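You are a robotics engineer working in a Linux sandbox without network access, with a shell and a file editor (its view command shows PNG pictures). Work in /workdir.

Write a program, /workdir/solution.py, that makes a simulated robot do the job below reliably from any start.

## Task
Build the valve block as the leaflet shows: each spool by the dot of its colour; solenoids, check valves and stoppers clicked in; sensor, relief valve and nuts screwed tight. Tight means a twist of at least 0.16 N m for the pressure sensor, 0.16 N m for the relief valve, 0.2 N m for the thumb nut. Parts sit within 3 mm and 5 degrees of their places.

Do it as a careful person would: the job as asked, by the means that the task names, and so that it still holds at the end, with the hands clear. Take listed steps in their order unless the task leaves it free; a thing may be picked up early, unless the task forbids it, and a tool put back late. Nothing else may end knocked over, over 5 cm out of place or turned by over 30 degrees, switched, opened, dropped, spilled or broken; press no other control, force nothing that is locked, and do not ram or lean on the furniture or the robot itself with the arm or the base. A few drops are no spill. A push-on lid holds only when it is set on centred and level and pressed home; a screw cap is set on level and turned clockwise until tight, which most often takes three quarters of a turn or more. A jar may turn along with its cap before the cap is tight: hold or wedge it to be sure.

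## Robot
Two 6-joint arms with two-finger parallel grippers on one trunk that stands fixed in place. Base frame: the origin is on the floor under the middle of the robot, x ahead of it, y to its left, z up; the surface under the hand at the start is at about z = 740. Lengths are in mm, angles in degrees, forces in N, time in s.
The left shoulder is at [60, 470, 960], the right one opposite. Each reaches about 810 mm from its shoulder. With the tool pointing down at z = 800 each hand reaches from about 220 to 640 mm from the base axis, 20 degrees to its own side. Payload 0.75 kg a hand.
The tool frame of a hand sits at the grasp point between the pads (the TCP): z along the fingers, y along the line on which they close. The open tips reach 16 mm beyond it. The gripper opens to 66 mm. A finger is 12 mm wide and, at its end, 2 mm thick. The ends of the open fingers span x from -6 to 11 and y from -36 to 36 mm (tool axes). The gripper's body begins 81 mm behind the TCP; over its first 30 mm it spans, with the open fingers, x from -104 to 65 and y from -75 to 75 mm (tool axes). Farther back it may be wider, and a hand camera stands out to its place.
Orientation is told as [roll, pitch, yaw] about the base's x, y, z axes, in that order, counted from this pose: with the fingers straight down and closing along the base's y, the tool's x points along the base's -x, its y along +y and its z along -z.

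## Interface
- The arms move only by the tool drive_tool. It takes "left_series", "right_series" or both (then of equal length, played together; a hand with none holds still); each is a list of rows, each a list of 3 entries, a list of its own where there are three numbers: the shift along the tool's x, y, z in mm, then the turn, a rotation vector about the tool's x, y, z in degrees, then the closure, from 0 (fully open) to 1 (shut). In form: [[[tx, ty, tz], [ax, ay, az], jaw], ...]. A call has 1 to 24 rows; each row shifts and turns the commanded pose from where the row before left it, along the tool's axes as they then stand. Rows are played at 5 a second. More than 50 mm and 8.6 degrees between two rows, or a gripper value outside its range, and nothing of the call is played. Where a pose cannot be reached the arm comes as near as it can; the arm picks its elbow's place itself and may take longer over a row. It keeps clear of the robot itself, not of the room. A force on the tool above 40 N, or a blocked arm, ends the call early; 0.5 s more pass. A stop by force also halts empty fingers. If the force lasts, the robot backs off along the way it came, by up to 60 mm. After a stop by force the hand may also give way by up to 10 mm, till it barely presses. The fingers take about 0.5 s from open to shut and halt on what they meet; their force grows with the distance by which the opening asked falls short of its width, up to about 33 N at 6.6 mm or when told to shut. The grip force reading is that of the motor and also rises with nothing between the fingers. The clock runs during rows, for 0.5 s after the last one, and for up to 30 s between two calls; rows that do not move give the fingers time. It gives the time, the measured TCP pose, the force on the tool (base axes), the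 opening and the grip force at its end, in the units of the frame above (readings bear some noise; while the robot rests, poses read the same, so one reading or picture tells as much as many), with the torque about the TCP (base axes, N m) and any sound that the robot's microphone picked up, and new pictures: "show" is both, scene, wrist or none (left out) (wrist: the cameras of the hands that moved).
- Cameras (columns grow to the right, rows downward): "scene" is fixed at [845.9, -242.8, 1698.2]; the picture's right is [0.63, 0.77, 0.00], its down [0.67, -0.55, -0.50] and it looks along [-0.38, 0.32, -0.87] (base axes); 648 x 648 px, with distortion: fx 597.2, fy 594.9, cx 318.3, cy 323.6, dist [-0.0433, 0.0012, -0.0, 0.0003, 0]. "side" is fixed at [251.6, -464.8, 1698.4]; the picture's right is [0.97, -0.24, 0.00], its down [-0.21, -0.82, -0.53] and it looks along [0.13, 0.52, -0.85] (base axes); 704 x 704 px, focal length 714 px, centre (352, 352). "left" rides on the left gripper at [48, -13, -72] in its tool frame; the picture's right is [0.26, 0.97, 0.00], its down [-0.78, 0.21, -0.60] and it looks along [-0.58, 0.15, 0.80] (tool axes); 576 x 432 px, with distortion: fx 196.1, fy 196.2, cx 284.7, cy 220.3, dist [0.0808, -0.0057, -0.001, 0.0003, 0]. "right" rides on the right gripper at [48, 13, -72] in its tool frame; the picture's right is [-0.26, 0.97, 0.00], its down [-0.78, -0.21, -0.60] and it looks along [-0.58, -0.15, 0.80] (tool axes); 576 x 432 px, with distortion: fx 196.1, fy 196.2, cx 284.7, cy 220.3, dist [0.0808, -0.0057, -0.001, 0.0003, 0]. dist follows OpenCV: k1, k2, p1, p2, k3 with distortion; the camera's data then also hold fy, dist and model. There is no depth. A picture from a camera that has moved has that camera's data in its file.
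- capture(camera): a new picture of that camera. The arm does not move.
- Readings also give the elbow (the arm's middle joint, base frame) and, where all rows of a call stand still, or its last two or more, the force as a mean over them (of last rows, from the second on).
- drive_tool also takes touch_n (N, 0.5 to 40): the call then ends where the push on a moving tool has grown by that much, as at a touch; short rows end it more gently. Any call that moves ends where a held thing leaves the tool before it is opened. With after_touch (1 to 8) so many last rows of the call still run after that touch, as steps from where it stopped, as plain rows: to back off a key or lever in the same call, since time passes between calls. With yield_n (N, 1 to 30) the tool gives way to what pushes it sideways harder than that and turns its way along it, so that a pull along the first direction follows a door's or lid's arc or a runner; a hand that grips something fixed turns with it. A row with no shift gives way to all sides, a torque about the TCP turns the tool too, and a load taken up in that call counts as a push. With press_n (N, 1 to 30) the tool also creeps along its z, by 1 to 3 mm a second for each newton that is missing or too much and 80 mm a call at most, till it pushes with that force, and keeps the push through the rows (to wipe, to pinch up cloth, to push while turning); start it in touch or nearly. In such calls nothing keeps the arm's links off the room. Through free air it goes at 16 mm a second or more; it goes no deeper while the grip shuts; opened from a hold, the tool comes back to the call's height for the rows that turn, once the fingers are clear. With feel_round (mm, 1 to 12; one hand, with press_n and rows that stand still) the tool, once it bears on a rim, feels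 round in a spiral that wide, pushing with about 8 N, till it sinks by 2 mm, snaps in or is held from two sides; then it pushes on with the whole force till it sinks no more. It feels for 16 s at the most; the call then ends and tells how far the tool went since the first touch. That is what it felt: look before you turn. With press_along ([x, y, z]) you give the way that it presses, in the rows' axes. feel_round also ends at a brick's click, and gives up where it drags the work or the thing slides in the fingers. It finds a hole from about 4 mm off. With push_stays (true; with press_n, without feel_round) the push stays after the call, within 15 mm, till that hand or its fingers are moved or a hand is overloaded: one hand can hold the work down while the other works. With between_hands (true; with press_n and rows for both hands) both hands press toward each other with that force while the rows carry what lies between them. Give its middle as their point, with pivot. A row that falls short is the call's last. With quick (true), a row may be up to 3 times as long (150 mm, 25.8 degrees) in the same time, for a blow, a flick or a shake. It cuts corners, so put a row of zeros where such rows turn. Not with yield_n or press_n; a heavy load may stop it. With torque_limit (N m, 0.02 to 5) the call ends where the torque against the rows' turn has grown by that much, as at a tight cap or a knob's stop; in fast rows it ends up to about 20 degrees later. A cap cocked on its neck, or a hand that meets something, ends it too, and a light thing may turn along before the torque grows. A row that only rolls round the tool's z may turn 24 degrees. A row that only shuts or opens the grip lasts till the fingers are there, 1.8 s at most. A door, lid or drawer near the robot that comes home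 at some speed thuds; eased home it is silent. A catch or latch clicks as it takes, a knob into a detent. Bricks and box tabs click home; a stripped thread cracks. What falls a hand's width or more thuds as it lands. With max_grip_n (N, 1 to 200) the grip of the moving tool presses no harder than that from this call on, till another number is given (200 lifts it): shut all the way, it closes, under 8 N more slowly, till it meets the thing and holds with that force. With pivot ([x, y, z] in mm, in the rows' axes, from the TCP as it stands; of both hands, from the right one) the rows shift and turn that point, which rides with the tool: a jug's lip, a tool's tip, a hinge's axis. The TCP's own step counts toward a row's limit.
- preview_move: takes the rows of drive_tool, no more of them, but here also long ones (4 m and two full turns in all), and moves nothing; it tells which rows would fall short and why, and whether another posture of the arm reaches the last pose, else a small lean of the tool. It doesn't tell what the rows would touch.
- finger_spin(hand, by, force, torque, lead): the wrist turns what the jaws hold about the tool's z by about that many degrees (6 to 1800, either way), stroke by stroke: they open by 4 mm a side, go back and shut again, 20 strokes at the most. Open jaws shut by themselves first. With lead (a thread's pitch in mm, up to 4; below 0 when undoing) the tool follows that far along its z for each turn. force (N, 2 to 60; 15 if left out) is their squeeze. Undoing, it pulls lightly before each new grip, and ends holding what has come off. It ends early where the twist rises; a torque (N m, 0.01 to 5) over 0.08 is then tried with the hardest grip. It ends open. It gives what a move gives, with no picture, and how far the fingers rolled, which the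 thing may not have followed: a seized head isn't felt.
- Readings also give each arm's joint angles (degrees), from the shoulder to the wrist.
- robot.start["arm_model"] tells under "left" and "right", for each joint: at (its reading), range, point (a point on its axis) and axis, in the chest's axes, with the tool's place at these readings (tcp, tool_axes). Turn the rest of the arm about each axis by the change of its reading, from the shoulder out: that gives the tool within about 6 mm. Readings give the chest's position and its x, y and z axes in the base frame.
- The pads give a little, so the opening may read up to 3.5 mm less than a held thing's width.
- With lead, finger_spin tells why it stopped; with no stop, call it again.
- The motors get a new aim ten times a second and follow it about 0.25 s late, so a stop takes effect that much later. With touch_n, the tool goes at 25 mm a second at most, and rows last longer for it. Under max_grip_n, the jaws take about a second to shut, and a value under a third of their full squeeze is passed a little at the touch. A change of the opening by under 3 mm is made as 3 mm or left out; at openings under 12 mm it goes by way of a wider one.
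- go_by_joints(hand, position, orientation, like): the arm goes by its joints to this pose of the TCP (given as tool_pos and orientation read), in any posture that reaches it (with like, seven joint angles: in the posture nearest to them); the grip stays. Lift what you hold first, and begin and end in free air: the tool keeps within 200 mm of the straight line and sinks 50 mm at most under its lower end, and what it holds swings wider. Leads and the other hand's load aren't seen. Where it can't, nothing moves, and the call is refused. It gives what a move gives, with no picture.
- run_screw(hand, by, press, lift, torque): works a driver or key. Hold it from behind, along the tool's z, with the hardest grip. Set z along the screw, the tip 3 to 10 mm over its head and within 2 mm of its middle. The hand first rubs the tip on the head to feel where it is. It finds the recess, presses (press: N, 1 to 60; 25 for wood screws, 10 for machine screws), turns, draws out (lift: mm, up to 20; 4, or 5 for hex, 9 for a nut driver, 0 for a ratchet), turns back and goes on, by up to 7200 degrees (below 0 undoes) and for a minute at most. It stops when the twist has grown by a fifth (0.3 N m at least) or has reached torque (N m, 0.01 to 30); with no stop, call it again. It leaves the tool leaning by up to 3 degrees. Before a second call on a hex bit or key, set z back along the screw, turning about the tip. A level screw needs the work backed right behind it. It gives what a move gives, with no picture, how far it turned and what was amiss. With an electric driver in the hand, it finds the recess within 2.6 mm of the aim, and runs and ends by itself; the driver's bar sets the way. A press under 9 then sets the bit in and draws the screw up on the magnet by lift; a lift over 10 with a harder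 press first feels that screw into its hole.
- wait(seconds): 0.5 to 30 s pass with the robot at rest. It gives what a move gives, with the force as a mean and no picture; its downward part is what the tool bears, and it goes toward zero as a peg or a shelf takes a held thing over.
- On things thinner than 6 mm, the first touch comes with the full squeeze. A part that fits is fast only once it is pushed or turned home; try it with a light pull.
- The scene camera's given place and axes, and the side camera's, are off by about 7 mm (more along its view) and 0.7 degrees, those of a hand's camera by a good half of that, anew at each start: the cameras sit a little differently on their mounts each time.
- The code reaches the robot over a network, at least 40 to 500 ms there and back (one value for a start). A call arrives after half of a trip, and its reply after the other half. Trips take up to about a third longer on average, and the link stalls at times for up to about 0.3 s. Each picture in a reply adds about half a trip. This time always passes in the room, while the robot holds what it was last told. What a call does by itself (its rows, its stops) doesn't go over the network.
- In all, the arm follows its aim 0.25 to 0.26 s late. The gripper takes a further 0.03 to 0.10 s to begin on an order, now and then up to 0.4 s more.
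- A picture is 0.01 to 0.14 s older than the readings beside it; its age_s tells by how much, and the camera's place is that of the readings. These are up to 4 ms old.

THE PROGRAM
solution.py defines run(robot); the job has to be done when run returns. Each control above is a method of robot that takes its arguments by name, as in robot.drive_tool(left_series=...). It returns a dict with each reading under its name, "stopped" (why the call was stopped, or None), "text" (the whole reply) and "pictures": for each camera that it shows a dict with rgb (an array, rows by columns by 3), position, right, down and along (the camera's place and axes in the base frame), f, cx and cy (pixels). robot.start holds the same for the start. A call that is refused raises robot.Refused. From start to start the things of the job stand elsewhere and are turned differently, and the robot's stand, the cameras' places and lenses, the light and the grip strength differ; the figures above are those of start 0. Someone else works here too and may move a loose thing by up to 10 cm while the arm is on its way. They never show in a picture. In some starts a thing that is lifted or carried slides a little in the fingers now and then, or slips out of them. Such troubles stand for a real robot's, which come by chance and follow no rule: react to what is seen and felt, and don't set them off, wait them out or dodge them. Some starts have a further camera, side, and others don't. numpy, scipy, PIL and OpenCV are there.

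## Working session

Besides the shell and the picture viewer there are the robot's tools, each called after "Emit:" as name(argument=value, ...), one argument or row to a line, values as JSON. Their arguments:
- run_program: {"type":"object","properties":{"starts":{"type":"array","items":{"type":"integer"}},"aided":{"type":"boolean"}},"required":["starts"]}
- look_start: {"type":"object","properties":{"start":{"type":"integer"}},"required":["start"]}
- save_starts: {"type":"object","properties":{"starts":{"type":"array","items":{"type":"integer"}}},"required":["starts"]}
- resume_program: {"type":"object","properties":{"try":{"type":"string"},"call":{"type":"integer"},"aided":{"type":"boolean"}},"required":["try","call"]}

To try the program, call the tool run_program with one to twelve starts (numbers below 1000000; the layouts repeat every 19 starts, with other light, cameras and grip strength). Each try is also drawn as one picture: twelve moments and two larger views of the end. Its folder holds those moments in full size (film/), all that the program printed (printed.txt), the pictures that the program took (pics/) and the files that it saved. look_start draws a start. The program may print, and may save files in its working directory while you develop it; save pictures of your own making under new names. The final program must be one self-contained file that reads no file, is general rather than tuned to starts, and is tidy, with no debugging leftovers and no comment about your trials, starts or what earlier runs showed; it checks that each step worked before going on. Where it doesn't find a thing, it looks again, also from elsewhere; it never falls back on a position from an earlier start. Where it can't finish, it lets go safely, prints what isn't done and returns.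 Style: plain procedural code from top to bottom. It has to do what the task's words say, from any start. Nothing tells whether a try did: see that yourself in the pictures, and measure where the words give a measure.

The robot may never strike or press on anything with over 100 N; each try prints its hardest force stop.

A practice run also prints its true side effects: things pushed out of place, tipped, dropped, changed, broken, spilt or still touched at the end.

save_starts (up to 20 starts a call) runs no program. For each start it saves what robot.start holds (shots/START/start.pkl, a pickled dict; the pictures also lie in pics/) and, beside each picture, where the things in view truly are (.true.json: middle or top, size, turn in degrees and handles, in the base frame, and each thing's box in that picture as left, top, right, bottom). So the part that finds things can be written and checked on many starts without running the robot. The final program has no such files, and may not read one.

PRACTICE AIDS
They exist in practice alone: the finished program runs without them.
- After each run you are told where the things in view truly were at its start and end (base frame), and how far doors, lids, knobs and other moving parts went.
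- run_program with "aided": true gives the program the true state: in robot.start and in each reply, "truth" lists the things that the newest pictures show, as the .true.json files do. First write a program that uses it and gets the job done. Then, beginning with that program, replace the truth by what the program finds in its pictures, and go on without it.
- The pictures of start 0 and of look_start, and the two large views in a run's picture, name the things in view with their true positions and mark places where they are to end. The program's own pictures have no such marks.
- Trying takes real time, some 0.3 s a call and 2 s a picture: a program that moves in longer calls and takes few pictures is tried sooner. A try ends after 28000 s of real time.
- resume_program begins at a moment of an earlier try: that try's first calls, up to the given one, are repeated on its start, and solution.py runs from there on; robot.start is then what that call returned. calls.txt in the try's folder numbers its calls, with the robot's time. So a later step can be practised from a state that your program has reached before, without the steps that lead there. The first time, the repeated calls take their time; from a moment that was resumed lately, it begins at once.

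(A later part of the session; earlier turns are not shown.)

```bash
cd /workdir; cat dev/e3.py dev/trace.py dev/devbase.py dev/rec.py dev/off.py mk.py build.py ed.py t18.py
```

```text
import sys, time, pickle, traceback
sys.path.insert(0, '/workdir/dev')
from rec import Rec
np.set_printoptions(precision=2, suppress=True, linewidth=170)
LOG = open('log.txt', 'w', buffering=1)
def log(*a): print('[%d|%.0f]' % (STATE['robot'].n, STATE.get('time', 0)), *a, file=LOG)
def swing0(hand, q, rest=2, show='none', **kw):
    return play(hand, [q - ARM[hand]['error'][:6]], rest, show, **kw)
def look_q(hand, target, dist, yaw, pitch, row=110):
    axes = tool_axes(yaw, pitch); d = unit([0, (row - 220) / 200, 1]) @ MOUNT_AXES[hand].T
    p = target - apply(axes, d * dist + MOUNT_PLACE[hand] + ARM[hand]['error'][6:9])
    return posture(hand, p, axes), p
def snap(hand, q):
    r = swing0(hand, q, 2, 'wrist'); return make_view(r['pictures'][hand], hand)
def park0(hand): swing0(hand, posture(hand, np.array([300., SIDE[hand] * 560, 1020]), tool_axes(0)), 0)
def dev_cal(hands=SIDE, count=7):
    for h in SIDE: park0(h)
    vs = [make_view(call('capture', camera=c)['pictures'][c], c) for c in STATE['camera error']]
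    for n in FIXTURES: STATE['fixture'][n] = max((find_fixture(v, n) for v in vs), key=lambda a: a[0])[1]
    for v in vs:
        for n in FIXTURES: log(v['camera'], n, sight(v, n, 3))
    log(calibrate(), STATE['fixture'])
    for h in hands:
        yaw, pitch, di = [a.ravel() for a in np.meshgrid(np.arange(-180, 180, 15.), np.arange(-40, 41, 10.), [200, 260])]
        Q = []
        for n in ('block', 'short tray' if h == 'left' else 'long tray'):
            q, p = look_q(h, STATE['fixture'][n][:3], di[:, None], yaw, pitch)
            ok = (slack(h, q) > 6) & (p[:, 2] > 895) & (p[:, 0] < STATE['fixture']['block'][0] + 90) & (np.abs(q[:, 5]) < 130); q = q[ok]
            w = np.array([1, 2, 1, 1, 1, .5]); ch = [q[np.abs(q[:, 3:] - [0, 80, 0]).sum(1).argmin()]]
            for k in range(count - 3 if n == 'block' else 1):
                ch.append(q[np.min([np.linalg.norm((q - c) * w, axis=1) for c in ch], 0).argmax()])
            Q += ch
        first = Q.pop(0); Q = [first] + sorted(Q, key=lambda q: q[5])
        for k, q in enumerate(Q):
            v = snap(h, q); t = time.time()
            ok = [sight(v, n, 10 if k < 1 else 5 if k < 4 else 3) for n in FIXTURES if in_picture(v, project(v, STATE['fixture'][n][:3]), 20)]
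            m = calibrate(); log(h, q.round(), ok, m[-2:], ARM[h]['error'], time.time() - t)
        park0(h)
    log(STATE['fixture'], m)
def run(robot):
    begin(Rec(robot))
    try: experiment()
    except Exception: traceback.print_exc(); traceback.print_exc(file=LOG)

def finger_mask(view):
    m = np.zeros(view['rgb'].shape[:2], np.uint8); p, axes = tool_pose(view['camera'], view['read'] + ARM[view['camera']]['error'][:6])
    for f in finger_points(view['width']):
        f = f[f[:, 2] > -65]
        cv2.fillConvexPoly(m, cv2.convexHull(project(view, p + f @ axes.T).astype(np.int32)), 1)
    return cv2.dilate(m, np.ones((9, 9)))
def euler(axes): return Rotation.from_matrix(axes @ TOOL_DOWN).as_euler('xyz', degrees=True).tolist()
def experiment():
    R = STATE['robot']; lags = []
    global play
    play0 = play
    def play(hand, orders, rest=0, show='none', **kw):
        before = ARM[hand]['order'].copy(); r = play0(hand, orders, rest, show, **kw)
        lags.append((hand, before, ARM[hand]['order'].copy(), ARM[hand]['read'].copy(), rest, r['stopped'])); return r
    for h in SIDE:
        p, axes = tool_pose(h, ARM[h]['read'] + [0, -2, 0, 0, 0, 0]); ARM[h]['order'] = ARM[h]['read'] + [0, -2, 0, 0, 0, 0]
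        call('go_by_joints', hand=h, position=p.tolist(), orientation=euler(axes))
    views = []
    global make_view
    mv0 = make_view
    def make_view(p, c):
        v = mv0(p, c); views.append(v); return v
    dev_cal()
    for v in views: place_view(v)
    B = STATE['fixture']['block']; maps = grown(height_map() + 0); 
    spots = np.stack(np.meshgrid(np.arange(max(B[0] - 250, 200), B[0] + 290, 40), np.arange(B[1] - 620, B[1] + 621, 40), [755.]), -1).reshape(-1, 3)
    spots = spots[(np.abs(spots[:, :2] - B[:2]) > [48, 110]).any(1)]
    def quality(p, axes, v, mask):
        d = spots - p[:, None]; uv = pixels(v, d @ axes); dist = np.linalg.norm(d, axis=2)
        ok = in_picture(v, uv, 15) & (sample(mask, uv, 1) == 0) & (d[..., 2] < -0.5 * dist)
        at = spots - d * ((B[2] + 5 - spots[:, 2]) / -d[..., 2])[..., None]
        ok &= (np.abs(at[..., :2] - B[:2]) > [48, 110]).any(-1)
        return 0.6 * ok * np.clip((480 - dist) / 220, 0, 1)
    hv = {h: [v for v in views if v['camera'] == h] for h in SIDE}; mask = {h: cv2.dilate(finger_mask(hv[h][0]), np.ones((21, 21))) for h in SIDE}
    miss = np.ones(len(spots))
    for h in SIDE:
        for v in hv[h]: miss *= 1 - quality(v['p'][None], v['axes'][None], v, mask[h])[0]
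    C = {}
    for h in SIDE:
        g = np.stack(np.meshgrid(np.arange(240, 700, 70.), np.arange(-100, 720, 90.) * SIDE[h], [915.], np.arange(-180, 180, 45.), [-25, 0, 20]), -1).reshape(-1, 5)
        q = posture(h, g[:, :3], tool_axes(g[:, 3], g[:, 4])); q = q[(slack(h, q) > 5) & (np.abs(q[:, 5]) < 110)]
        q = q[arm_clearance(h, maps, q, finger_points(66)) >= 18]
        p, axes = camera_pose(h, q - ARM[h]['error'][:6], ARM[h]['error']); C[h] = (q, quality(p, axes, hv[h][0], mask[h]))
    chosen = {h: [] for h in SIDE}
    for k in range(12):
        gain, h, i = max(((C[h][1] @ miss ** 2).max(), h, (C[h][1] @ miss ** 2).argmax()) for h in SIDE)
        log('cover', gain, h, C[h][0][i], np.mean(miss > .3))
        if gain < 4: break
        chosen[h].append(C[h][0][i]); miss *= 1 - C[h][1][i]
    for h in SIDE:
        while chosen[h]:
            i = np.argmin([np.abs(q - joints_now(h)).max() for q in chosen[h]]); q = chosen[h].pop(i)
            path = joints_now(h) + np.linspace(0, 1, 30)[:, None] * (q - joints_now(h))
            if arm_clearance(h, maps, path, finger_points(66)).min() < 12 or tool_pose(h, path)[0][:, 2].min() < 880: park0(h)
            v = snap(h, q)
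            ok = [sight(v, n, 1) for n in FIXTURES if in_picture(v, project(v, STATE['fixture'][n][:3]), 20)]; log(h, ok)
        park0(h)
    log(calibrate(), STATE['fixture'])
    pickle.dump((ARM, {k: v for k, v in STATE.items() if k != 'robot'}), open('cal.pkl', 'wb')); pickle.dump(lags, open('lags.pkl', 'wb'))
    print('cpu', time.process_time())
# dev only: logs the handling steps
import functools
def tru(r):
    B = STATE['fixture'].get('block')
    if B is None or not r.get('truth'): return
    B0 = np.array([round((B[0] - 48) / 50) * 50 + 45, round(B[1] / 50) * 50, 797.])
    STATE['truth'] = [(NAMES.get(t['name'], t['name']), on_fixture('block', np.array(t['centre']) - B0), t['tilt'], t['yaw']) for t in r['truth']]
    return True
NAMES = {'shift solenoid': 'solenoid', 'oil strainer': 'strainer', 'port stopper': 'stopper', 'thumb nut': 'nut', 'pressure sensor': 'sensor', 'retaining strap': 'strap'}
def vs_truth(kind, p):
    c = [t for t in STATE.get('truth', []) if t[0] == kind and np.linalg.norm(t[1] - p) < 40]
    if not c: return 'no truth'
    t = min(c, key=lambda t: np.linalg.norm(t[1] - p)); return 'e %s t%d y%d' % (f1(t[1] - p), t[2], t[3])
def f1(a): return ','.join('%.1f' % x for x in a)
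def f0(a): return ','.join('%.0f' % x for x in a)
DEPTH = [0]
def short(a):
    if isinstance(a, dict):
        if 'hand' in a and 'grasp' in a:
            g = grasp(a['part']['kind'], a['grasp']); return '<%s %s %s b%.0f%s%s cost %.0f/%.0f -> %s %s>' % (a['hand'], g['kind'], a['part']['p'].round(), np.degrees(np.arctan2(g['axis'][0], -g['axis'][2])), 'E' if g['axis'][1] else '' if g['usual'] else '*', a['slip'] if a['slip'].any() else '', a['pick cost'], a['cost'], 'seat' if a['to seat'] else 'table', a['end']['p'].round())
        if 'kind' in a: return '<%s %s %s%s>' % (a['kind'], a['p'].round(1), a['axis'].round(2), ' sh %.2f' % a['share'] if 'share' in a else '')
        return ''
    if isinstance(a, np.ndarray): return f1(a) if a.size < 7 else ''
    if isinstance(a, (float, np.floating)): return '%.1f' % a
    if isinstance(a, (list, tuple)): return '[%s]' % ' '.join(map(short, a)) if len(a) < 5 else '[%d]' % len(a)
    return str(a)
def traced(name):
    f = globals()[name]
    def g(*a, **k):
        log(' ' * DEPTH[0] + name, *[s for s in map(short, a) if s]); DEPTH[0] += 1; STATE['robot'].note = dict(STATE['robot'].note, **{name: 1})
        try: r = f(*a, **k)
        except Trouble as e: log(' ' * DEPTH[0] + 'TROUBLE', e); raise
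        finally: DEPTH[0] -= 1
        if short(r) and r is not None: log(' ' * DEPTH[0] + ' =', short(r), vs_truth(r['kind'], r['p']) if isinstance(r, dict) and 'kind' in r else '')
        return r
    globals()[name] = g
_call = call
def call(control, **k):
    hand = k.get('hand') or ('left' if 'left_series' in k else 'right' if 'right_series' in k else None)
    if hand and k.get('show', 'none') != 'none': STATE['robot'].note = dict(STATE['robot'].note, held=ARM[hand]['held'], error=ARM[hand]['error'], loose=[{n: p[n] for n in ('kind', 'p', 'axis')} for p in STATE['loose']], fitted=[{n: p[n] for n in ('kind', 'p', 'axis')} for p in STATE['fitted']])
    r = _call(control, **k); fresh = tru(r)
    if hand:
        a = ARM[hand]; P, A = pose_now(hand); p, x = tool_pose(hand, a['aim']); B = STATE['fixture'].get('block', np.zeros(4)); h = a['held']
        ex = {n: v for n, v in r.items() if not n.startswith(('left', 'right', 'chest')) and n not in ('text', 'pictures', 'truth', 'time', 'stopped', 'stops so far')}
        log(' ' * DEPTH[0] + '.', hand[0], len(k.get(hand + '_series', [])), f1(P - B[:3]), 'm', f1(P - p), 'F', f0(a['force']), 'T%.2f' % (a['torque'] @ -A[:, 2]), 'w%.1f' % a['width'], str(r['stopped'])[17:70] if r['stopped'] else '', ex or '',
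            vs_truth(h['kind'], P + A @ h['p']) if fresh and h else vs_truth(STATE['fitted'][-1]['kind'], STATE['fitted'][-1]['p']) if fresh and STATE['fitted'] and np.linalg.norm(STATE['fitted'][-1]['p'] - P) < 90 else '')
    return r
for _n in 'take_up put_down put_in measure feel_for_hole lead_in screw_tight turning_grasp'.split(): traced(_n)
import os
def checkpoint(name):
    pickle.dump((STATE['robot'].n + STATE.get('n0', 0), ARM, {k: v for k, v in STATE.items() if k != 'robot' and not isinstance(k, tuple) and k != 'colour table'}), open('/workdir/ck/%s.pkl' % name, 'wb'))
    print('checkpoint', name, STATE['robot'].n + STATE.get('n0', 0))
def restore(name):
    n, A, S = pickle.load(open('/workdir/ck/%s.pkl' % name, 'rb')); ARM.update(A); STATE.update(S); STATE['n0'] = n
    for h in SIDE:
        ARM[h].update(friction=FRICTION.copy(), trim=np.zeros(6), aim=joints_now(h), way=np.zeros(6))
        set_order(h)
    STATE['heights'] = height_map()
def do(kind, xy):
    seats = [seat(kind, *a) for a in xy]
    for k in range(4 * len(xy)):
        parts = [p for p in STATE['loose'] if p['kind'] == kind]
        if not seats or not parts: break
        m = best_move(parts, seats)
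        if not np.isfinite(m['cost']): log('NO MOVE', kind); break
        if not take_up(m): continue
        if m['to seat']:
            put_in(m); seats = [s for s in seats if s is not m['end']]
            if kind in SCREWING: screw_tight(STATE['fitted'][-1], m['end'])
        else: put_down(m)
import sys, time, pickle, traceback
sys.path.insert(0, '/workdir/dev')
from rec import Rec
np.set_printoptions(precision=2, suppress=True, linewidth=170)
LOG = open('log.txt', 'w', buffering=1)
def log(*a): print('[%d|%.0f]' % (STATE['robot'].n, STATE.get('time', 0)), *a, file=LOG)
def watchdog(wall=4500):
    import threading, os, faulthandler
    def watch():
        t0, n, cpu = time.time(), -1, 0
        while True:
            time.sleep(2)
            m = getattr(STATE.get('robot'), 'n', 0)
            if m != n: n, cpu = m, time.process_time()
            if time.process_time() - cpu > 100 or time.time() - t0 > wall:
                print('WATCHDOG', file=LOG); faulthandler.dump_traceback(LOG); os._exit(1)
    threading.Thread(target=watch, daemon=True).start()
real_run = globals().get('run')
def run(robot):
    watchdog()
    try:
        if 'experiment' in globals(): begin(Rec(robot)); experiment()
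        else: real_run(Rec(robot))
    except Exception: traceback.print_exc(); traceback.print_exc(file=LOG)
    print('cpu %.0f' % time.process_time(), file=LOG)
"""Development recorder: keeps each call and reply (pictures as png) in the try's folder."""
import pickle, os, time, cv2, numpy as np
class Rec:
    def __init__(s,robot):
        s.r=robot; s.Refused=robot.Refused; s.start=robot.start; s.n=0; s.note={}
        os.makedirs('my',exist_ok=True); s.f=open('log.pkl','wb'); s.put('start',{},robot.start,0)
    def put(s,name,kw,rep,dt):
        d=dict(rep); pics={}
        for c,p in (rep.get('pictures') or {}).items():
            fn=f'my/{s.n:04d}_{c}.png'; cv2.imwrite(fn,np.ascontiguousarray(p['rgb'][:,:,::-1]),[cv2.IMWRITE_PNG_COMPRESSION,1])
            pics[c]={k:v for k,v in p.items() if k!='rgb'}; pics[c]['file']=fn
        d['pictures']=pics
        pickle.dump(dict(n=s.n,name=name,kw=kw,rep=d,dt=dt,note=s.note),s.f); s.f.flush(); s.note={}
    def __getattr__(s,name):
        def call(**kw):
            t=time.time(); rep=getattr(s.r,name)(**kw); s.n+=1; s.put(name,kw,rep,time.time()-t); return rep
        return call
def load(d):
    out=[]
    with open(d+'/log.pkl','rb') as f:
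        while True:
            try: out.append(pickle.load(f))
            except EOFError: break
    for e in out:
        for p in e['rep']['pictures'].values(): p['file']=d+'/'+p['file']
    return out
def rgb(p): return cv2.imread(p['file'])[:,:,::-1].copy()
import os; os.environ['OPENBLAS_NUM_THREADS']='1'
import sys,pickle,time,json,glob; sys.path.insert(0,'/workdir/dev')
from sol import *; import sol
from rec import load, rgb
np.set_printoptions(precision=2,suppress=True,linewidth=170)
class Fake:
    def __init__(s,st): s.start=st
def shot(s):
    d=pickle.load(open(f'/workdir/shots/{s}/start.pkl','rb')); begin(Fake(d)); return d
def truth(s):
    seen={}
    for f in glob.glob(f'/workdir/shots/{s}/pics/*.true.json'):
        for t in json.load(open(f))['things']: seen[(t['name'],tuple(t['centre']))]=t
    return list(seen.values())
def pic(p): return dict(p,rgb=rgb(p))
def save(a,n='a'): cv2.imwrite(f'/workdir/v/{n}.png',np.ascontiguousarray(a[:,:,::-1]))
def tile(ims,cols):
    h=max(i.shape[0] for i in ims); w=max(i.shape[1] for i in ims); W=np.zeros((h*((len(ims)+cols-1)//cols),w*cols,3),np.uint8)
    for k,i in enumerate(ims): W[k//cols*h:k//cols*h+i.shape[0],k%cols*w:k%cols*w+i.shape[1]]=i
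    return W
def session(d, calls=None):
    """loads a try with its final calibration; gives the views"""
    L=load(d); A,S=pickle.load(open(d+'/cal.pkl','rb')); STATE.clear(); ARM.update(A); STATE.update(S)
    for k in [k for k in STATE if isinstance(k,tuple)]: del STATE[k]
    for a in ARM.values(): a['calibrated']=True
    V=[]
    for e in L:
        take_readings(e['rep'])
        if calls is not None and e['n'] not in calls: continue
        for c,p in e['rep']['pictures'].items():
            v=make_view(pic(p),c); v['n']=e['n']; v['note']=e['note']; v['truth']=e['rep'].get('truth'); V.append(v)
    return V,L
NAMES={'shift solenoid':'solenoid','oil strainer':'strainer','port stopper':'stopper','thumb nut':'nut','pressure sensor':'sensor','retaining strap':'strap'}
def truth_parts(L):
    seen={}
    for e in L:
        for t in e['rep'].get('truth') or []: seen[(t['name'],tuple(t['centre']))]=t
    return list(seen.values())
def to_mine(T):
    """truth entries in the calibrated frame"""
    B=STATE['fixture']['block']; B0=np.array([round((B[0]-45)/50)*50+45,round(B[1]/50)*50,797.])
    return [dict(t,kind=NAMES.get(t['name'],t['name']),p=on_fixture('block',np.array(t['centre'])-B0)) for t in T]
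def crop(v,tg,k=3,half=40,up=UP):
    d=unit(tg-v['p']); r=unit(np.cross(d,up+[1e-3,0,0])); u=np.cross(r,d)
    g=np.arange(-half,half,1/k); X=tg+g[None,:,None]*r-g[:,None,None]*u
    return cv2.remap(v['rgb'],project(v,X).astype(np.float32),None,cv2.INTER_CUBIC),X
def overlay(v,part,k=4,half=40,up=UP):
    im,X=crop(v,part['p'],k,half,up); t,c=cast(part,v['p'],unit(X-v['p'])); t=np.minimum(t,1e4)
    e=(c!=np.roll(c,1,0))|(c!=np.roll(c,1,1))|(np.abs(t-np.roll(t,1,0))>3)|(np.abs(t-np.roll(t,1,1))>3)
    o=im.copy(); o[e]=(255,255,255); return im,o
import sys,subprocess
open('/workdir/dev/_tmp.py','w').write(''.join(open('/workdir/dev/'+f).read()+'\n' for f in ['devbase.py','trace.py',sys.argv[1]]))
subprocess.run(['python3','build.py','dev/_tmp.py'])
import glob,sys
body=''.join(open(f).read() for f in sorted(glob.glob('/workdir/src/*.py'))).rstrip()+'\n'
open('/workdir/dev/sol.py','w').write(body)
if len(sys.argv)>1:
    extra='' if sys.argv[1]=='final' else '\n\n'+open(sys.argv[1]).read()
    open('/workdir/solution.py','w').write(body+extra)
def sub(f,a,b):
    f='/workdir/'+f; s=open(f).read(); assert a in s,(f,a); open(f,'w').write(s.replace(a,b,1))
def fn(f,name,new):
    """replaces a top-level function"""
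    import re
    f='/workdir/'+f; s=open(f).read(); m=re.search(r'^def %s\(.*?(?=^\S|\Z)'%name,s.replace('\ndef %s('%name,'\ndef %s('%name),re.S|re.M)
    i=s.index('def %s('%name); m=re.search(r'\n\n\n(?=\S)',s[i:]); j=i+m.start() if m else len(s.rstrip())
    open(f,'w').write(s[:i]+new.strip('\n')+s[j:] if new.strip() else s[:i]+s[j:].lstrip('\n'))
from dev.off import *
def ax(yaw,tilt): return about(2,yaw)@about(1,tilt)@UP
def prepare(s):
    V,L=session(f'runs/006_start{s}'); V=V[4:]; STATE['gain']={}; STATE['stirred']=[]
    if s==7: STATE['fixture']['short tray'][:3]=on_fixture('block',[45,275,-40])
    balance_colours(V); find_bench(V); return V,L
def detect(V):
    strap=find_parts(V,V,[],{'strap':1})
    strap=[refine(p,[free_pixels(v,[]) for v in p['views']]) for p in strap]
    if strap:
        STATE['rest']=np.append(strap[0]['p']-UP*4,STATE['fixture']['block'][3]); STATE['heights']=height_map()
        for v in V: v.pop('evidence',None)
    P=strap+find_parts(V,V,strap,{**COUNTS,'strap':0})
    return [refine(p,[free_pixels(v,[o for o in P if o is not p]) for v in p['views']]) for p in P]
if __name__=='__main__':
  for s in map(int,sys.argv[1:]):
    t0=time.time(); V,L=prepare(s); t1=time.time(); P=detect(V); t2=time.time()
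    B=STATE['fixture']['block']; print('START',s,'bench',STATE['bench'][0]-B[:2],STATE['bench'][1]-B[:2],'leaflet',STATE['leaflet']-[B[0],B[1],0],'t %.1f %.1f'%(t1-t0,t2-t1),len(P))
    T=to_mine(truth_parts(L)); out=[]
    for p in P:
        c=[t for t in T if t['kind']==p['kind'] and np.linalg.norm(t['p']-p['p'])<20]
        if c:
            t=c[0]; T=[x for x in T if x is not t]; a=angle_between(p['axis'],ax(t['yaw'],t['tilt'] if t['kind']!='strap' else 90)); a=min(a,180-a) if t['tilt']>40 and t['tilt']<140 or t['kind']=='strap' else a
            out.append('%s %.2f/%d %s %.0f'%(p['kind'][:6],p['share'],len(p['views']),(p['p']-t['p']).round().astype(int).tolist(),a))
        else: out.append('NEW %s %.2f/%d %s tilt %.0f'%(p['kind'],p['share'],len(p['views']),p['p'].round().tolist(),angle_between(p['axis'],UP)))
    print(' | '.join(out)); print('   missed',[(t['kind'],t['p'].round().tolist(),t['tilt']) for t in T])
    pickle.dump([{k:v for k,v in p.items() if k!='views'} for p in P],open(f'runs/006_start{s}/parts.pkl','wb'))
    save(tile([overlay(p['views'][0],p,3,40)[1] for p in P],6),f'p{s}')
```

```bash
cd /workdir; sed -n 1160,1232p runs/020_start0/log.txt | cut -c1-170; ls runs/020_start0 | head -30; sed -n 1,3p runs/020_start0/calls.txt | cut -c1-400
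```

```text
calls.txt
film
film.png
log.pkl
log.txt
my
pics
printed.txt
solution.py
1 1.1 s go_by_joints
2 2.0 s go_by_joints
3 4.1 s drive_tool
```

View /workdir/start0/pics/000_side.png

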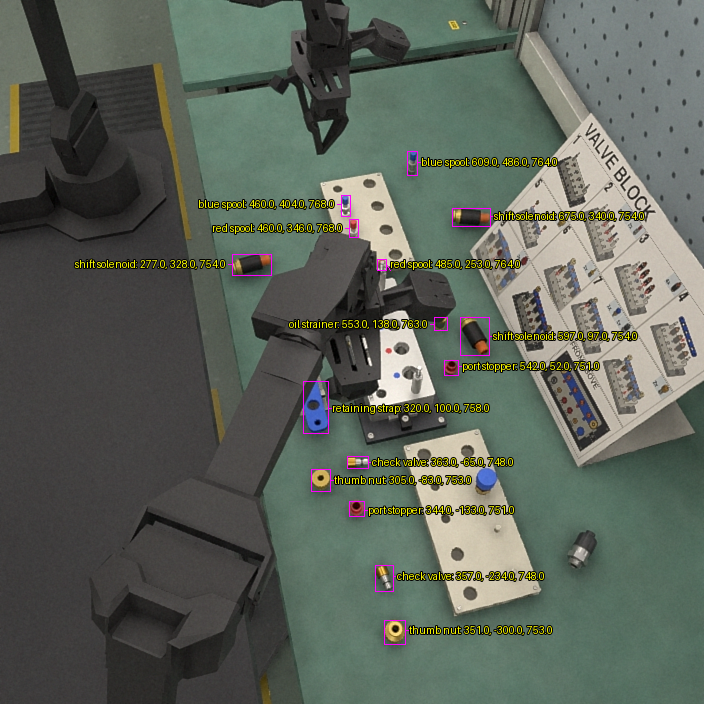

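```bash
cd /workdir; wc -l runs/020_start0/log.txt; grep -n "screw_tight\|put_in\|take_up\|Traceback\|TROUBLE" runs/020_start0/log.txt | cut -c1-150; cat dev/e9.py
```

```text
335 runs/020_start0/log.txt
3:[2|632] take_up <left nut [310. -83. 755.] b-15 cost 0/0 -> seat [471.   5. 858.]>
14:[9|648] put_in <left nut [310. -83. 753.] b-15 cost 0/0 -> seat [471.   5. 858.]>
32:[21|675] screw_tight <nut [471.3   5.4 864.6] [0. 0. 1.]> <nut [471.3   5.4 857.7] [0. 0. 1.]>
172:[158|1016] take_up <left strainer [556. 140. 764.] b7 cost 1/1 -> seat [420. 191. 784.]>
183:[165|1032] put_in <left strainer [557. 140. 764.] b7 cost 1/1 -> seat [420. 191. 784.]>
197:[175|1051] take_up <right sensor [ 628. -260.  753.] b-105 cost 1/16 -> table [294. -80. 752.]>
217:[190|1082] take_up <left sensor [294. -80. 752.] b53 cost 2/5 -> seat [420. 191. 816.]>
231:[200|1106] put_in <left sensor [296. -81. 753.] b53 cost 2/5 -> seat [420. 191. 816.]>
243:[208|1122] screw_tight <sensor [420.2 191.1 819.6] [0. 0. 1.]> <sensor [420.2 191.1 815.7] [0. 0. 1.]>
282:[244|1230] take_up <left check valve [368. -64. 750.] b53 cost 2/5 -> seat [421.  47. 794.]>
294:[252|1248] put_in <left check valve [368. -65. 750.] b53 cost 2/5 -> seat [421.  47. 794.]>
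308:[262|1266] take_up <left stopper [ 349. -132.  751.] b-30 cost 2/3 -> seat [421.  83. 797.]>
319:[269|1283] put_in <left stopper [ 350. -133.  752.] b-30 cost 2/3 -> seat [421.  83. 797.]>
def experiment():
    restore('s8')
    for p in STATE['loose']:
        if p['kind'] == 'relief valve': p['axis'] = UP
    for kind, xy in (('nut', [(22, -96)]), ('strainer', [(-28, 90)]), ('sensor', [(-28, 90)]), ('check valve', [(-28, -54)]), ('stopper', [(-28, -18)])):
        try: do(kind, xy)
        except Trouble as e: log('FAILED', kind, e)
```

```bash
cd /workdir; sed -n 231,281p runs/020_start0/log.txt | cut -c1-150; sed -n 14,50p runs/020_start0/log.txt | cut -c1-150;  sed -n 150,171p runs/020_start0/log.txt | cut -c1-150
```

```text
[200|1106] put_in <left sensor [296. -81. 753.] b53 cost 2/5 -> seat [420. 191. 816.]>
[201|1110]  . l 17 -32.0,86.4,74.0 m -0.2,2.1,0.1 F 0,0,-0 T-0.02 w24.4   no truth
[202|1112]  . l 6 -31.7,85.2,52.4 m 0.1,0.9,-0.5 F 0,-1,1 T-0.00 w24.4   no truth
[203|1114]  . l 7 -31.2,83.9,53.2 m 0.5,-0.4,0.3 F 0,-0,0 T-0.05 w24.4   no truth
[203|1114]  lead_in left sensor 417.0,185.5,834.6
[204|1116]   . l 4 -31.1,83.8,41.8 m 0.6,-0.3,-0.2 F -0,1,1 T-0.03 w24.4   no truth
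[205|1117]   . l 3 -31.3,84.5,33.8 m 0.4,0.3,-0.2 F -1,3,2 T-0.07 w24.4   no truth
[205|1117]   = True 
[206|1118]  . l 1 -31.5,84.3,34.0 m -0.2,-0.2,0.2 F -2,1,-1 T-0.02 w24.4   no truth
[207|1120]  . l 3 -31.7,84.2,33.8 m -0.4,-0.2,0.0 F -0,0,-1 T0.01 w31.4   no truth
[208|1122]  . l 7 -31.7,83.5,79.1 m 0.0,-0.7,0.2 F -0,1,-1 T0.03 w31.4   no truth
[208|1122]  = True 
[208|1122] screw_tight <sensor [420.2 191.1 819.6] [0. 0. 1.]> <sensor [420.2 191.1 815.7] [0. 0. 1.]>
[208|1122]  turning_grasp <sensor [420.2 191.1 819.6] [0. 0. 1.]>
[208|1122]   = [left <sensor [ 0.  0. 18.] [ 0.  0. -1.]> ] 
[209|1128]  . l 24 -27.6,87.8,118.2 m 0.9,-2.0,32.3 F 3,-3,-0 T-0.07 w31.4   
[210|1129]  . l 5 -28.9,90.6,84.9 m -0.3,0.8,-1.0 F -1,1,1 T-0.04 w31.4   no truth
[211|1131]  . l 6 -28.4,89.5,60.5 m 0.2,-0.3,-0.4 F 1,-0,0 T-0.05 w31.4   no truth
[212|1133]  . l 5 -28.5,89.8,41.3 m 0.1,-0.1,0.4 F 0,-1,1 T-0.02 w31.4   no truth
[213|1134]  . l 2 -28.4,89.7,40.7 m 0.2,-0.1,-0.2 F 1,-0,5 T-0.01 w24.6   no truth
[214|1140]  . l 23 -28.6,89.2,39.8 m -0.1,-0.6,0.9 F 0,0,8 T0.06 w24.6   no truth
[215|1141]  . l 2 -29.1,89.5,38.1 m -0.5,-0.3,-0.8 F 1,-1,-0 T0.03 w31.6   no truth
[216|1147]  . l 24 -26.3,87.6,44.0 m 2.2,-2.2,3.8 F 0,-0,-1 T-0.05 w31.6   no truth
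[217|1148]  . l 2 -29.2,87.8,43.9 m -0.6,-2.0,3.7 F -1,1,-0 T-0.03 w24.4   no truth
[218|1153]  . l 24 -28.1,90.9,43.2 m 0.4,1.1,5.0 F -1,3,11 T0.04 w24.6   no truth
[219|1155]  . l 2 -28.2,91.0,36.9 m 0.4,1.1,-1.3 F 1,-0,0 T0.01 w31.6   no truth
[220|1160]  . l 24 -26.5,88.3,42.8 m 2.1,-1.6,3.3 F 0,-1,-2 T-0.05 w31.6   no truth
[221|1162]  . l 2 -28.9,88.6,42.5 m -0.4,-1.2,3.0 F -1,0,-0 T-0.08 w24.4   no truth
[222|1167]  . l 24 -28.3,90.3,41.9 m 0.2,0.5,4.4 F -2,2,11 T0.05 w24.4   no truth
[223|1168]  . l 2 -28.0,90.1,37.2 m 0.6,0.3,-0.3 F -0,0,0 T0.04 w31.4   no truth
[224|1174]  . l 24 -26.4,87.8,41.3 m 2.1,-2.0,2.6 F 0,-0,-1 T-0.04 w31.6   no truth
[225|1175]  . l 2 -28.6,88.4,41.5 m -0.1,-1.4,2.8 F 0,0,1 T-0.07 w24.6   no truth
[226|1181]  . l 24 -28.3,90.6,40.6 m 0.2,0.8,3.9 F -2,2,9 T0.06 w24.6   no truth
[227|1182]  . l 2 -27.9,90.3,36.2 m 0.6,0.5,-0.6 F 1,-1,1 T0.04 w31.6   no truth
[228|1188]  . l 24 -25.7,89.5,41.2 m 2.9,-0.3,3.2 F 0,0,-2 T-0.03 w31.6   no truth
[229|1189]  . l 2 -28.2,90.2,41.4 m 0.3,0.4,3.4 F -2,2,-0 T-0.00 w24.4   no truth
[230|1195]  . l 24 -28.4,88.8,40.8 m 0.2,-1.0,4.8 F -1,2,9 T0.05 w24.4   no truth
[231|1196]  . l 2 -28.9,89.2,36.0 m -0.4,-0.6,0.0 F 0,-1,0 T-0.01 w31.4   no truth
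[232|1201]  . l 24 -29.5,90.5,37.9 m -0.7,0.5,0.8 F 1,-1,-2 T-0.01 w31.4   no truth
[233|1203]  . l 2 -28.5,90.0,38.3 m 0.3,-0.0,1.3 F 2,-2,-0 T-0.07 w24.6   no truth
[234|1208]  . l 24 -28.4,88.8,37.4 m -0.1,-0.9,2.0 F -2,2,5 T0.05 w24.6   no truth
[235|1210]  . l 2 -28.0,88.5,36.3 m 0.3,-1.2,0.9 F -0,1,0 T0.02 w31.6   no truth
[236|1215]  . l 24 -29.3,89.4,38.7 m -0.6,-0.6,1.9 F 0,-1,-1 T-0.03 w31.6   no truth
[237|1216]  . l 2 -28.7,89.1,38.7 m 0.0,-0.9,1.9 F 3,-3,-0 T-0.03 w24.1   no truth
[238|1220]  . l 24 -28.1,89.7,38.3 m 0.2,0.1,3.0 F -0,-0,1 T-0.31 w24.4  (left hand): the torque grew by the amount asked; th {'stopped in row 10 (lef
[239|1221]  . l 2 -27.7,89.4,38.3 m 0.4,-0.3,-0.0 F -0,0,-0 T-0.05 w31.4   no truth
[240|1223]  . l 8 -26.4,88.2,39.7 m 2.1,-1.6,2.6 F 0,0,-0 T-0.05 w31.6   no truth
[241|1224]  . l 2 -28.7,88.4,39.6 m -0.2,-1.3,2.5 F -2,2,1 T-0.10 w24.6   no truth
[242|1226]  . l 23 -30.2,86.5,39.6 m -1.7,-3.3,4.6 F 0,1,2 T-0.30 w24.4 (left hand): the torque grew by the amount asked; the {'stopped in row 3 (left
[243|1227]  . l 2 -29.8,86.2,39.6 m 0.4,-0.3,-0.0 F 0,0,1 T-0.01 w31.4   no truth
[244|1230]  . l 8 -27.0,83.3,95.3 m 3.0,-3.0,10.7 F 1,-0,-1 T-0.01 w31.4   no truth
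[9|648] put_in <left nut [310. -83. 753.] b-15 cost 0/0 -> seat [471.   5. 858.]>
[10|650]  . l 6 27.0,-91.5,113.6 m 3.4,5.4,-2.8 F -0,0,-2 T-0.08 w24.9   e -0.4,0.6,-0.2 t0 y-120
[11|652]  . l 6 25.7,-96.8,98.2 m 2.1,0.1,2.8 F 0,1,3 T-0.03 w24.9   e -0.2,0.0,-0.8 t0 y-121
[12|654]  . l 7 24.9,-96.3,99.1 m 1.3,0.6,3.8 F 1,1,8 T-0.02 w24.9   e -0.3,0.4,-0.8 t0 y-121
[13|656]  . l 7 22.5,-97.6,95.8 m -1.1,-0.7,0.4 F 0,0,3 T-0.08 w24.9   e 0.1,0.7,-0.4 t0 y-121
[13|656]  lead_in left nut 472.3,4.3,825.1
[14|658]   . l 4 23.2,-99.9,92.0 m -0.4,-2.9,6.6 F 1,-1,10 T-0.00 w24.9   e -0.7,0.1,-0.6 t1 y-121
[15|659]   . l 3 22.5,-99.7,91.5 m -1.1,-2.8,6.1 F -0,-1,14 T-0.02 w24.9   e -0.0,-0.0,-0.1 t1 y-121
[15|659]   feel_for_hole left 472.3,4.3,825.1 10
[16|660]    . l 1 22.6,-100.0,91.9 m 0.1,-0.3,0.4 F 1,-1,-0 T0.02 w24.9   e -0.1,0.3,-0.5 t1 y-121
[17|670]    . l 3 23.4,-96.8,83.2 m 0.9,2.9,-8.2 F 1,-2,4 T-0.03 w24.9 (left hand): it sank and bears again, or is held from {'the left tool went sinc
[18|671]    . l 0 23.4,-96.8,83.3 m -0.1,-0.0,0.0 F 0,-0,-0 T0.02 w24.9   e -0.3,0.5,0.2 t0 y-121
[18|671]    = 472.1,4.4,825.1 
[18|671]   = True 
[19|672]  . l 1 23.3,-96.8,83.3 m -0.0,-0.0,0.0 F -0,0,-3 T-0.01 w24.9   e -0.3,0.5,0.2 t0 y-121
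[20|673]  . l 3 23.0,-96.7,83.2 m -0.4,0.1,-0.1 F 0,1,-1 T0.01 w33.9   e 0.1,0.5,0.2 t0 y-121
[21|675]  . l 7 21.5,-97.5,128.0 m -1.5,-0.8,-0.2 F -0,-0,-0 T0.04 w33.9   e 0.0,0.0,0.1 t0 y-121
[21|675]  = True 
[21|675] screw_tight <nut [471.3   5.4 864.6] [0. 0. 1.]> <nut [471.3   5.4 857.7] [0. 0. 1.]>
[21|675]  turning_grasp <nut [471.3   5.4 864.6] [0. 0. 1.]>
[21|675]   = [left <nut [ 2.7  0.  13.5] [-0.38  0.   -0.92]> ] 
[22|678]  . l 7 18.7,-96.9,126.1 m -1.2,-0.7,-0.3 F -3,5,0 T-0.05 w33.9   e 0.0,0.0,0.1 t0 y-121
[23|679]  . l 6 20.6,-97.2,101.4 m 0.6,-1.0,0.0 F 3,-5,0 T-0.03 w33.9   e 0.0,0.0,0.1 t0 y-121
[24|682]  . l 7 19.8,-95.7,102.0 m -0.1,0.5,0.7 F 4,-6,-0 T-0.05 w33.9   e 0.0,0.0,0.1 t0 y-121
[25|683]  . l 5 19.5,-95.1,80.6 m -0.4,1.1,-0.8 F -1,2,1 T-0.04 w33.9   e 0.0,0.0,0.1 t0 y-121
[26|684]  . l 2 18.6,-96.7,78.3 m -1.4,-0.5,-3.1 F -1,2,-1 T0.01 w24.9   e 0.0,0.0,0.1 t0 y-125
[27|688]  . l 16 23.8,-91.9,77.6 m 0.5,1.4,-1.7 F -5,4,-0 T-0.00 w24.9   e 0.0,0.0,-0.9 t0 y122
[28|690]  . l 2 23.2,-91.9,78.5 m -0.1,1.3,-0.8 F -5,5,0 T0.01 w33.9   e 0.0,0.0,-0.4 t0 y122
[29|694]  . l 15 19.3,-95.5,79.9 m -0.7,0.7,-1.0 F -3,4,-0 T-0.04 w33.9   e 0.0,0.0,-0.4 t0 y122
[30|695]  . l 2 19.0,-96.6,79.8 m -1.0,-0.3,-1.1 F 0,-1,3 T-0.04 w25.2   e 0.0,0.0,-0.4 t0 y120
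[31|698]  . l 15 23.9,-92.3,79.8 m 0.6,1.0,0.9 F -4,3,0 T0.05 w25.2   e 0.0,0.0,-0.4 t0 y8
[32|700]  . l 2 23.6,-92.8,80.0 m 0.3,0.5,1.1 F -1,0,1 T0.06 w33.3   e 0.0,0.0,0.0 t0 y7
[33|704]  . l 15 19.3,-95.1,79.7 m -0.6,1.1,-0.8 F -3,4,0 T0.00 w33.3   e 0.0,0.0,0.0 t0 y7
[34|705]  . l 2 19.0,-96.8,80.1 m -0.9,-0.6,-0.3 F -3,4,0 T0.08 w25.5   e 0.0,0.0,0.0 t0 y5
[35|709]  . l 15 23.5,-92.5,79.5 m 0.3,0.8,1.0 F -4,2,1 T0.06 w25.5   e 0.0,0.0,0.0 t0 y-107
[36|710]  . l 2 24.1,-92.7,79.6 m 0.9,0.6,1.2 F -0,-0,0 T0.04 w33.3   e 0.0,0.0,0.5 t0 y-108
[37|714]  . l 15 18.9,-94.9,79.7 m -1.0,1.3,-0.3 F -3,4,1 T-0.05 w33.3   e 0.0,0.0,0.5 t0 y-108
[137|963]  . l 15 21.3,-97.4,91.1 m 1.4,-1.2,16.6 F -4,5,-1 T-0.04 w33.9   e 0.0,0.0,-1.0 t0 y-141
[138|964]  . l 2 21.7,-97.2,91.6 m 1.8,-1.0,17.1 F -3,5,0 T-0.01 w0.0   e 0.0,0.0,-1.0 t0 y-141
[139|968]  . l 15 23.7,-96.3,90.0 m 0.4,-3.0,17.5 F -4,4,0 T-0.00 w0.0   e 0.0,0.0,-1.0 t0 y-141
[140|970]  . l 2 25.9,-96.3,89.6 m 2.6,-3.0,17.1 F 0,0,0 T0.05 w33.9   e 0.0,0.0,-1.0 t0 y-141
[141|973]  . l 15 21.2,-98.2,90.5 m 1.3,-2.0,16.0 F -4,6,-0 T-0.04 w33.9   e 0.0,0.0,-1.0 t0 y-141
[142|975]  . l 2 22.7,-98.8,92.6 m 2.8,-2.6,18.1 F -1,1,1 T-0.05 w0.0   e 0.0,0.0,-1.0 t0 y-141
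[143|978]  . l 15 24.1,-96.4,89.8 m 0.8,-3.1,17.4 F -4,4,0 T0.00 w0.0   e 0.0,0.0,-1.0 t0 y-141
[144|980]  . l 2 26.6,-95.8,89.5 m 3.3,-2.6,17.0 F 0,-1,1 T0.04 w34.2   e 0.0,0.0,-1.0 t0 y-141
[145|984]  . l 15 21.1,-98.4,90.5 m 1.2,-2.2,16.1 F -3,4,-0 T-0.04 w33.9   e 0.0,0.0,-1.0 t0 y-141
[146|985]  . l 2 21.7,-97.1,91.4 m 1.8,-0.9,16.9 F -4,5,-0 T-0.03 w0.0   e 0.0,0.0,-1.0 t0 y-141
[147|988]  . l 15 23.7,-96.2,89.6 m 0.4,-2.9,17.1 F -4,3,1 T-0.01 w0.0   e 0.0,0.0,-1.0 t0 y-141
[148|990]  . l 2 25.4,-95.2,90.2 m 2.1,-2.0,17.7 F -4,3,1 T-0.00 w33.9   e 0.0,0.0,-1.0 t0 y-141
[149|994]  . l 15 21.6,-98.5,91.1 m 1.7,-2.3,16.6 F -3,5,-0 T-0.06 w33.9   e 0.0,0.0,-1.0 t0 y-141
[150|995]  . l 2 23.2,-99.7,92.5 m 3.3,-3.5,18.1 F 2,-2,1 T-0.01 w0.0   e 0.0,0.0,-1.0 t0 y-141
[151|999]  . l 15 23.8,-96.3,89.8 m 0.5,-3.0,17.3 F -4,4,-0 T0.03 w0.0   e 0.0,0.0,-1.0 t0 y-141
[152|1000]  . l 2 27.2,-97.5,92.8 m 3.9,-4.3,20.3 F 1,-2,3 T0.05 w33.9   e 0.0,0.0,-1.0 t0 y-141
[153|1004]  . l 15 21.5,-98.5,91.2 m 1.6,-2.3,16.7 F -3,4,-1 T0.02 w33.9   e 0.0,0.0,-1.0 t0 y-141
[154|1005]  . l 2 23.6,-98.8,93.5 m 3.7,-2.6,19.0 F 2,-1,0 T-0.06 w0.0   e 0.0,0.0,-1.0 t0 y-141
[155|1009]  . l 15 23.7,-96.2,89.6 m 0.5,-2.9,17.1 F -4,4,-1 T0.03 w0.0   e 0.0,0.0,-1.0 t0 y-141
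[156|1010]  . l 2 26.5,-95.6,90.8 m 3.2,-2.3,18.4 F -1,2,-0 T0.08 w33.9   e 0.0,0.0,-1.0 t0 y-141
[157|1014]  . l 15 21.2,-97.6,90.9 m 1.3,-1.4,16.4 F -4,4,0 T-0.04 w33.9   e 0.0,0.0,-1.0 t0 y-141
[158|1016]  . l 8 19.6,-98.7,148.7 m -1.1,-1.8,12.9 F -1,3,-0 T0.04 w33.9   e 0.0,0.0,-1.0 t0 y-141
```

```bash
cd /workdir; for s in 0 1 2 3 4 5 6 7 8 9 10 11; do d=runs/006_start$s; echo $s $(stat -c %y $d/my/0000_scene.png | cut -c12-19) $(stat -c %y $d/log.pkl | cut -c12-19) $(tail -1 $d/calls.txt | cut -c1-20) $(tail -1 $d/printed.txt); done; df -h /workdir | tail -1; du -sh runs; cat t20.py t25.py t28.py | cut -c1-260
```

```text
0 15:34:18 15:36:11 34 109.6 s drive_too cpu 6.167843729
1 15:34:54 15:36:39 32 106.7 s drive_too cpu 6.030833611
2 15:34:18 15:36:11 34 108.7 s drive_too cpu 6.117283101
3 15:34:19 15:36:15 34 118.6 s drive_too cpu 5.897835512
4 15:35:00 15:36:45 33 110.8 s drive_too cpu 5.979312437
5 15:33:43 15:35:43 35 117.1 s drive_too cpu 5.930212573
6 15:35:01 15:36:39 33 100.2 s drive_too cpu 6.233825113
7 15:33:43 15:35:42 32 112.6 s drive_too cpu 6.004151665
8 15:34:19 15:36:05 32 99.6 s drive_tool cpu 5.9611545
9 15:33:43 15:35:35 33 103.1 s drive_too cpu 5.712129227
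10 15:34:54 15:36:36 34 104.4 s drive_too cpu 5.953392614
11 15:33:43 15:35:36 34 104.7 s drive_too cpu 5.906686544
/dev/vda        252G  2.5G   79G   4% /
747M	runs
from dev.off import *
V,L=session('runs/005_start0')
groups={}
for v in V:
    if 'tg' in v['note']: groups.setdefault(tuple(v['note']['tg']),[]).append(v)
parts=pickle.load(open('parts0.pkl','rb'))
ims=[]
for part,vs in zip(parts,groups.values()):
    if part['kind'][:4] not in sys.argv[1]: continue
    print(part['kind'],part['p'],part['axis'],[ (int(np.linalg.norm(v['p']-part['p'])),int(angle_between(v['p']-part['p'],part['axis']))) for v in vs])
    half=36 if part['kind'] in('solenoid','sensor','relief valve') else 28 if part['kind'] in ('blue spool','strainer') else 20
    vs=sorted(vs,key=lambda v:abs(angle_between(v['p']-part['p'],part['axis'])-90))
    for v in (vs+vs)[:3]:
        a,b=overlay(v,part,8,half,part['axis']); ims+= [cv2.resize(i,(260,260),interpolation=cv2.INTER_AREA) for i in (a,b)]
save(tile(ims,6))
from dev.off import *
from t18 import prepare
def order():
    return [('red spool',[(22,66),(22,-22)]),('blue spool',[(22,22),(22,-66)]),('solenoid',[(22,y) for y in BORE_Y]),('strap',[(22,0)]),('nut',[(22,96),(22,-96)]),('strainer',[(-28,90)]),('sensor',[(-28,90)]),('relief valve',[(-28,-90)]),('check valve',[(-28,5
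IM=[]
def diag(s,parts,seats):
    for p in parts:
        maps=obstacles(p); B=STATE['fixture']['block']
        print(' FAIL',s,p['kind'],(p['p']-B[:3]*[1,1,0]).round(),p['axis'].round(2),'src',pick_costs(p,maps,3)[0].min(),'seat',[seat_costs(a,maps)[0].min() for a in seats])
        im=np.clip((obstacles()[...,0]-740)*2.5+40,0,255).astype(np.uint8); i,j=((p['p'][:2]-CORNER)/CELL).astype(int); im=np.pad(im,60)[i:i+120,j:j+120][::-1,::-1]
        im=cv2.resize(np.dstack([im]*3),None,fx=2,fy=2,interpolation=0); cv2.putText(im,'%d %s'%(s,p['kind']),(3,14),0,.5,(255,255,0)); IM.append(im)
def show(m):
    g=grasp(m['part']['kind'],m['grasp']); beta=np.degrees(np.arctan2(g['axis'][0],-g['axis'][2]))
    return '%s %s%s%s%s %.0f/%.0f%s'%(g['kind'][:4],m['hand'][0],'E' if g['axis'][1] else '%.0f'%beta,'' if g['usual'] else '*',str(m['slip']) if m['slip'].any() else '',m['pick cost'],m['cost'],'' if m['to seat'] else '>')
def do(m):
    STATE['loose']=[p for p in STATE['loose'] if p is not m['part']]
    (STATE['fitted'] if m['to seat'] else STATE['loose']).append(m['end'])
for s in map(int,sys.argv[1:]):
    V,L=prepare(s); P=pickle.load(open(f'runs/006_start{s}/parts.pkl','rb')); STATE['fitted']=[]
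    T=to_mine(truth_parts(L)); Q=[]
    for t in T:
        if t['kind'] not in COUNTS: continue
        c=[p for p in P if p['kind']==t['kind'] and np.linalg.norm(t['p']-p['p'])<20]
        if t['tilt']<3 and t['kind']!='strap': a=UP
        elif t['tilt']>177: a=-UP
        elif c: a=unit(c[0]['axis']*[1,1,abs(t['tilt']-90)>3 and t['kind']!='strap'])
        else: continue
        Q.append(dict(kind=t['kind'],p=c[0]['p']*[1,1,0]+UP*(t['centre'][2]+.3) if c else t['p'],axis=a))
    Q+=[p for p in P if p['kind'] in('sensor','relief valve') and not any(q['kind']==p['kind'] for q in Q) and p['p'][0]<800]
    STATE['loose']=Q
    st=[p for p in P if p['kind']=='strap'][0]; STATE['rest']=np.append(st['p']-UP*4,STATE['fixture']['block'][3]); STATE['heights']=height_map()
    out=[]; t0=time.time(); S={k:[seat(k,*a) for a in xy] for k,xy in order()}
    for p in list(Q):
        if p['p'][0]<STATE['fixture']['block'][0]+40: continue
        STATE['fitted']=sum(S.values(),[]); later=pick_costs(p,obstacles(p),3)[0].min(); STATE['fitted']=[]
        if later>8 and later>pick_costs(p,obstacles(p),3)[0].min()+2:
            m=plan_move(p,S[p['kind']],3,False)
            if np.isfinite(m['cost']): out.append('EARLY '+show(m)); do(m)
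    for kind,xy in order():
        seats=S[kind]
        for k in range(12):
            parts=[p for p in STATE['loose'] if p['kind']==kind]
            if not parts or not seats: break
            m=best_move(parts,seats)
            if not np.isfinite(m['cost']): diag(s,parts,seats); break
            if m['cost']>12: out.append(show(m))
            do(m); seats=[a for a in seats if a is not m['end']]
    print(s,STATE['fixture']['block'][:2].round(),'%.0fs'%(time.time()-t0),' | '.join(out))
if IM: save(tile(IM,6),'f'+sys.argv[1])
from dev.off import *
from t18 import prepare
for s,rel in ((1,[104,-18]),(3,[139,-124]),(7,[116,38])):
    V,L=prepare(s); STATE['loose']=[]; STATE['fitted']=[]; B=STATE['fixture']['block']; maps=obstacles()
    g=np.stack(np.meshgrid(np.arange(-70,71,7.),np.arange(20,62,2.5),np.arange(-180,180,12.)),-1).reshape(-1,3)
    A=tool_axes(g[:,0],-g[:,1])@about(2,g[:,2]); print(s,rel)
    for off in ([0,0],[-12,12],[12,-12],[12,12],[-12,-12],[20,0]):
      out=[]
      for op in (0,66):
        best=None
        for z in range(4,50,3):
            tip=np.append(B[:2]+rel+off,740+z)
            for side in (1,-1)[:1+(op>0)]:
                P=tip-A@[3.5,side*(op/2+1),16]
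                for h in SIDE:
                    q=posture(h,P,A); ok=np.nonzero(slack(h,q)>0)[0]
                    if len(ok):
                        c=arm_clearance(h,maps,q[ok],finger_points(op))
                        if (c>=0).any(): i=ok[c.argmax()]; best=(z,h[0],g[i].tolist(),int((c>=0).sum()))
            if best: break
        out.append(best)
      print('  ',off,out)
```

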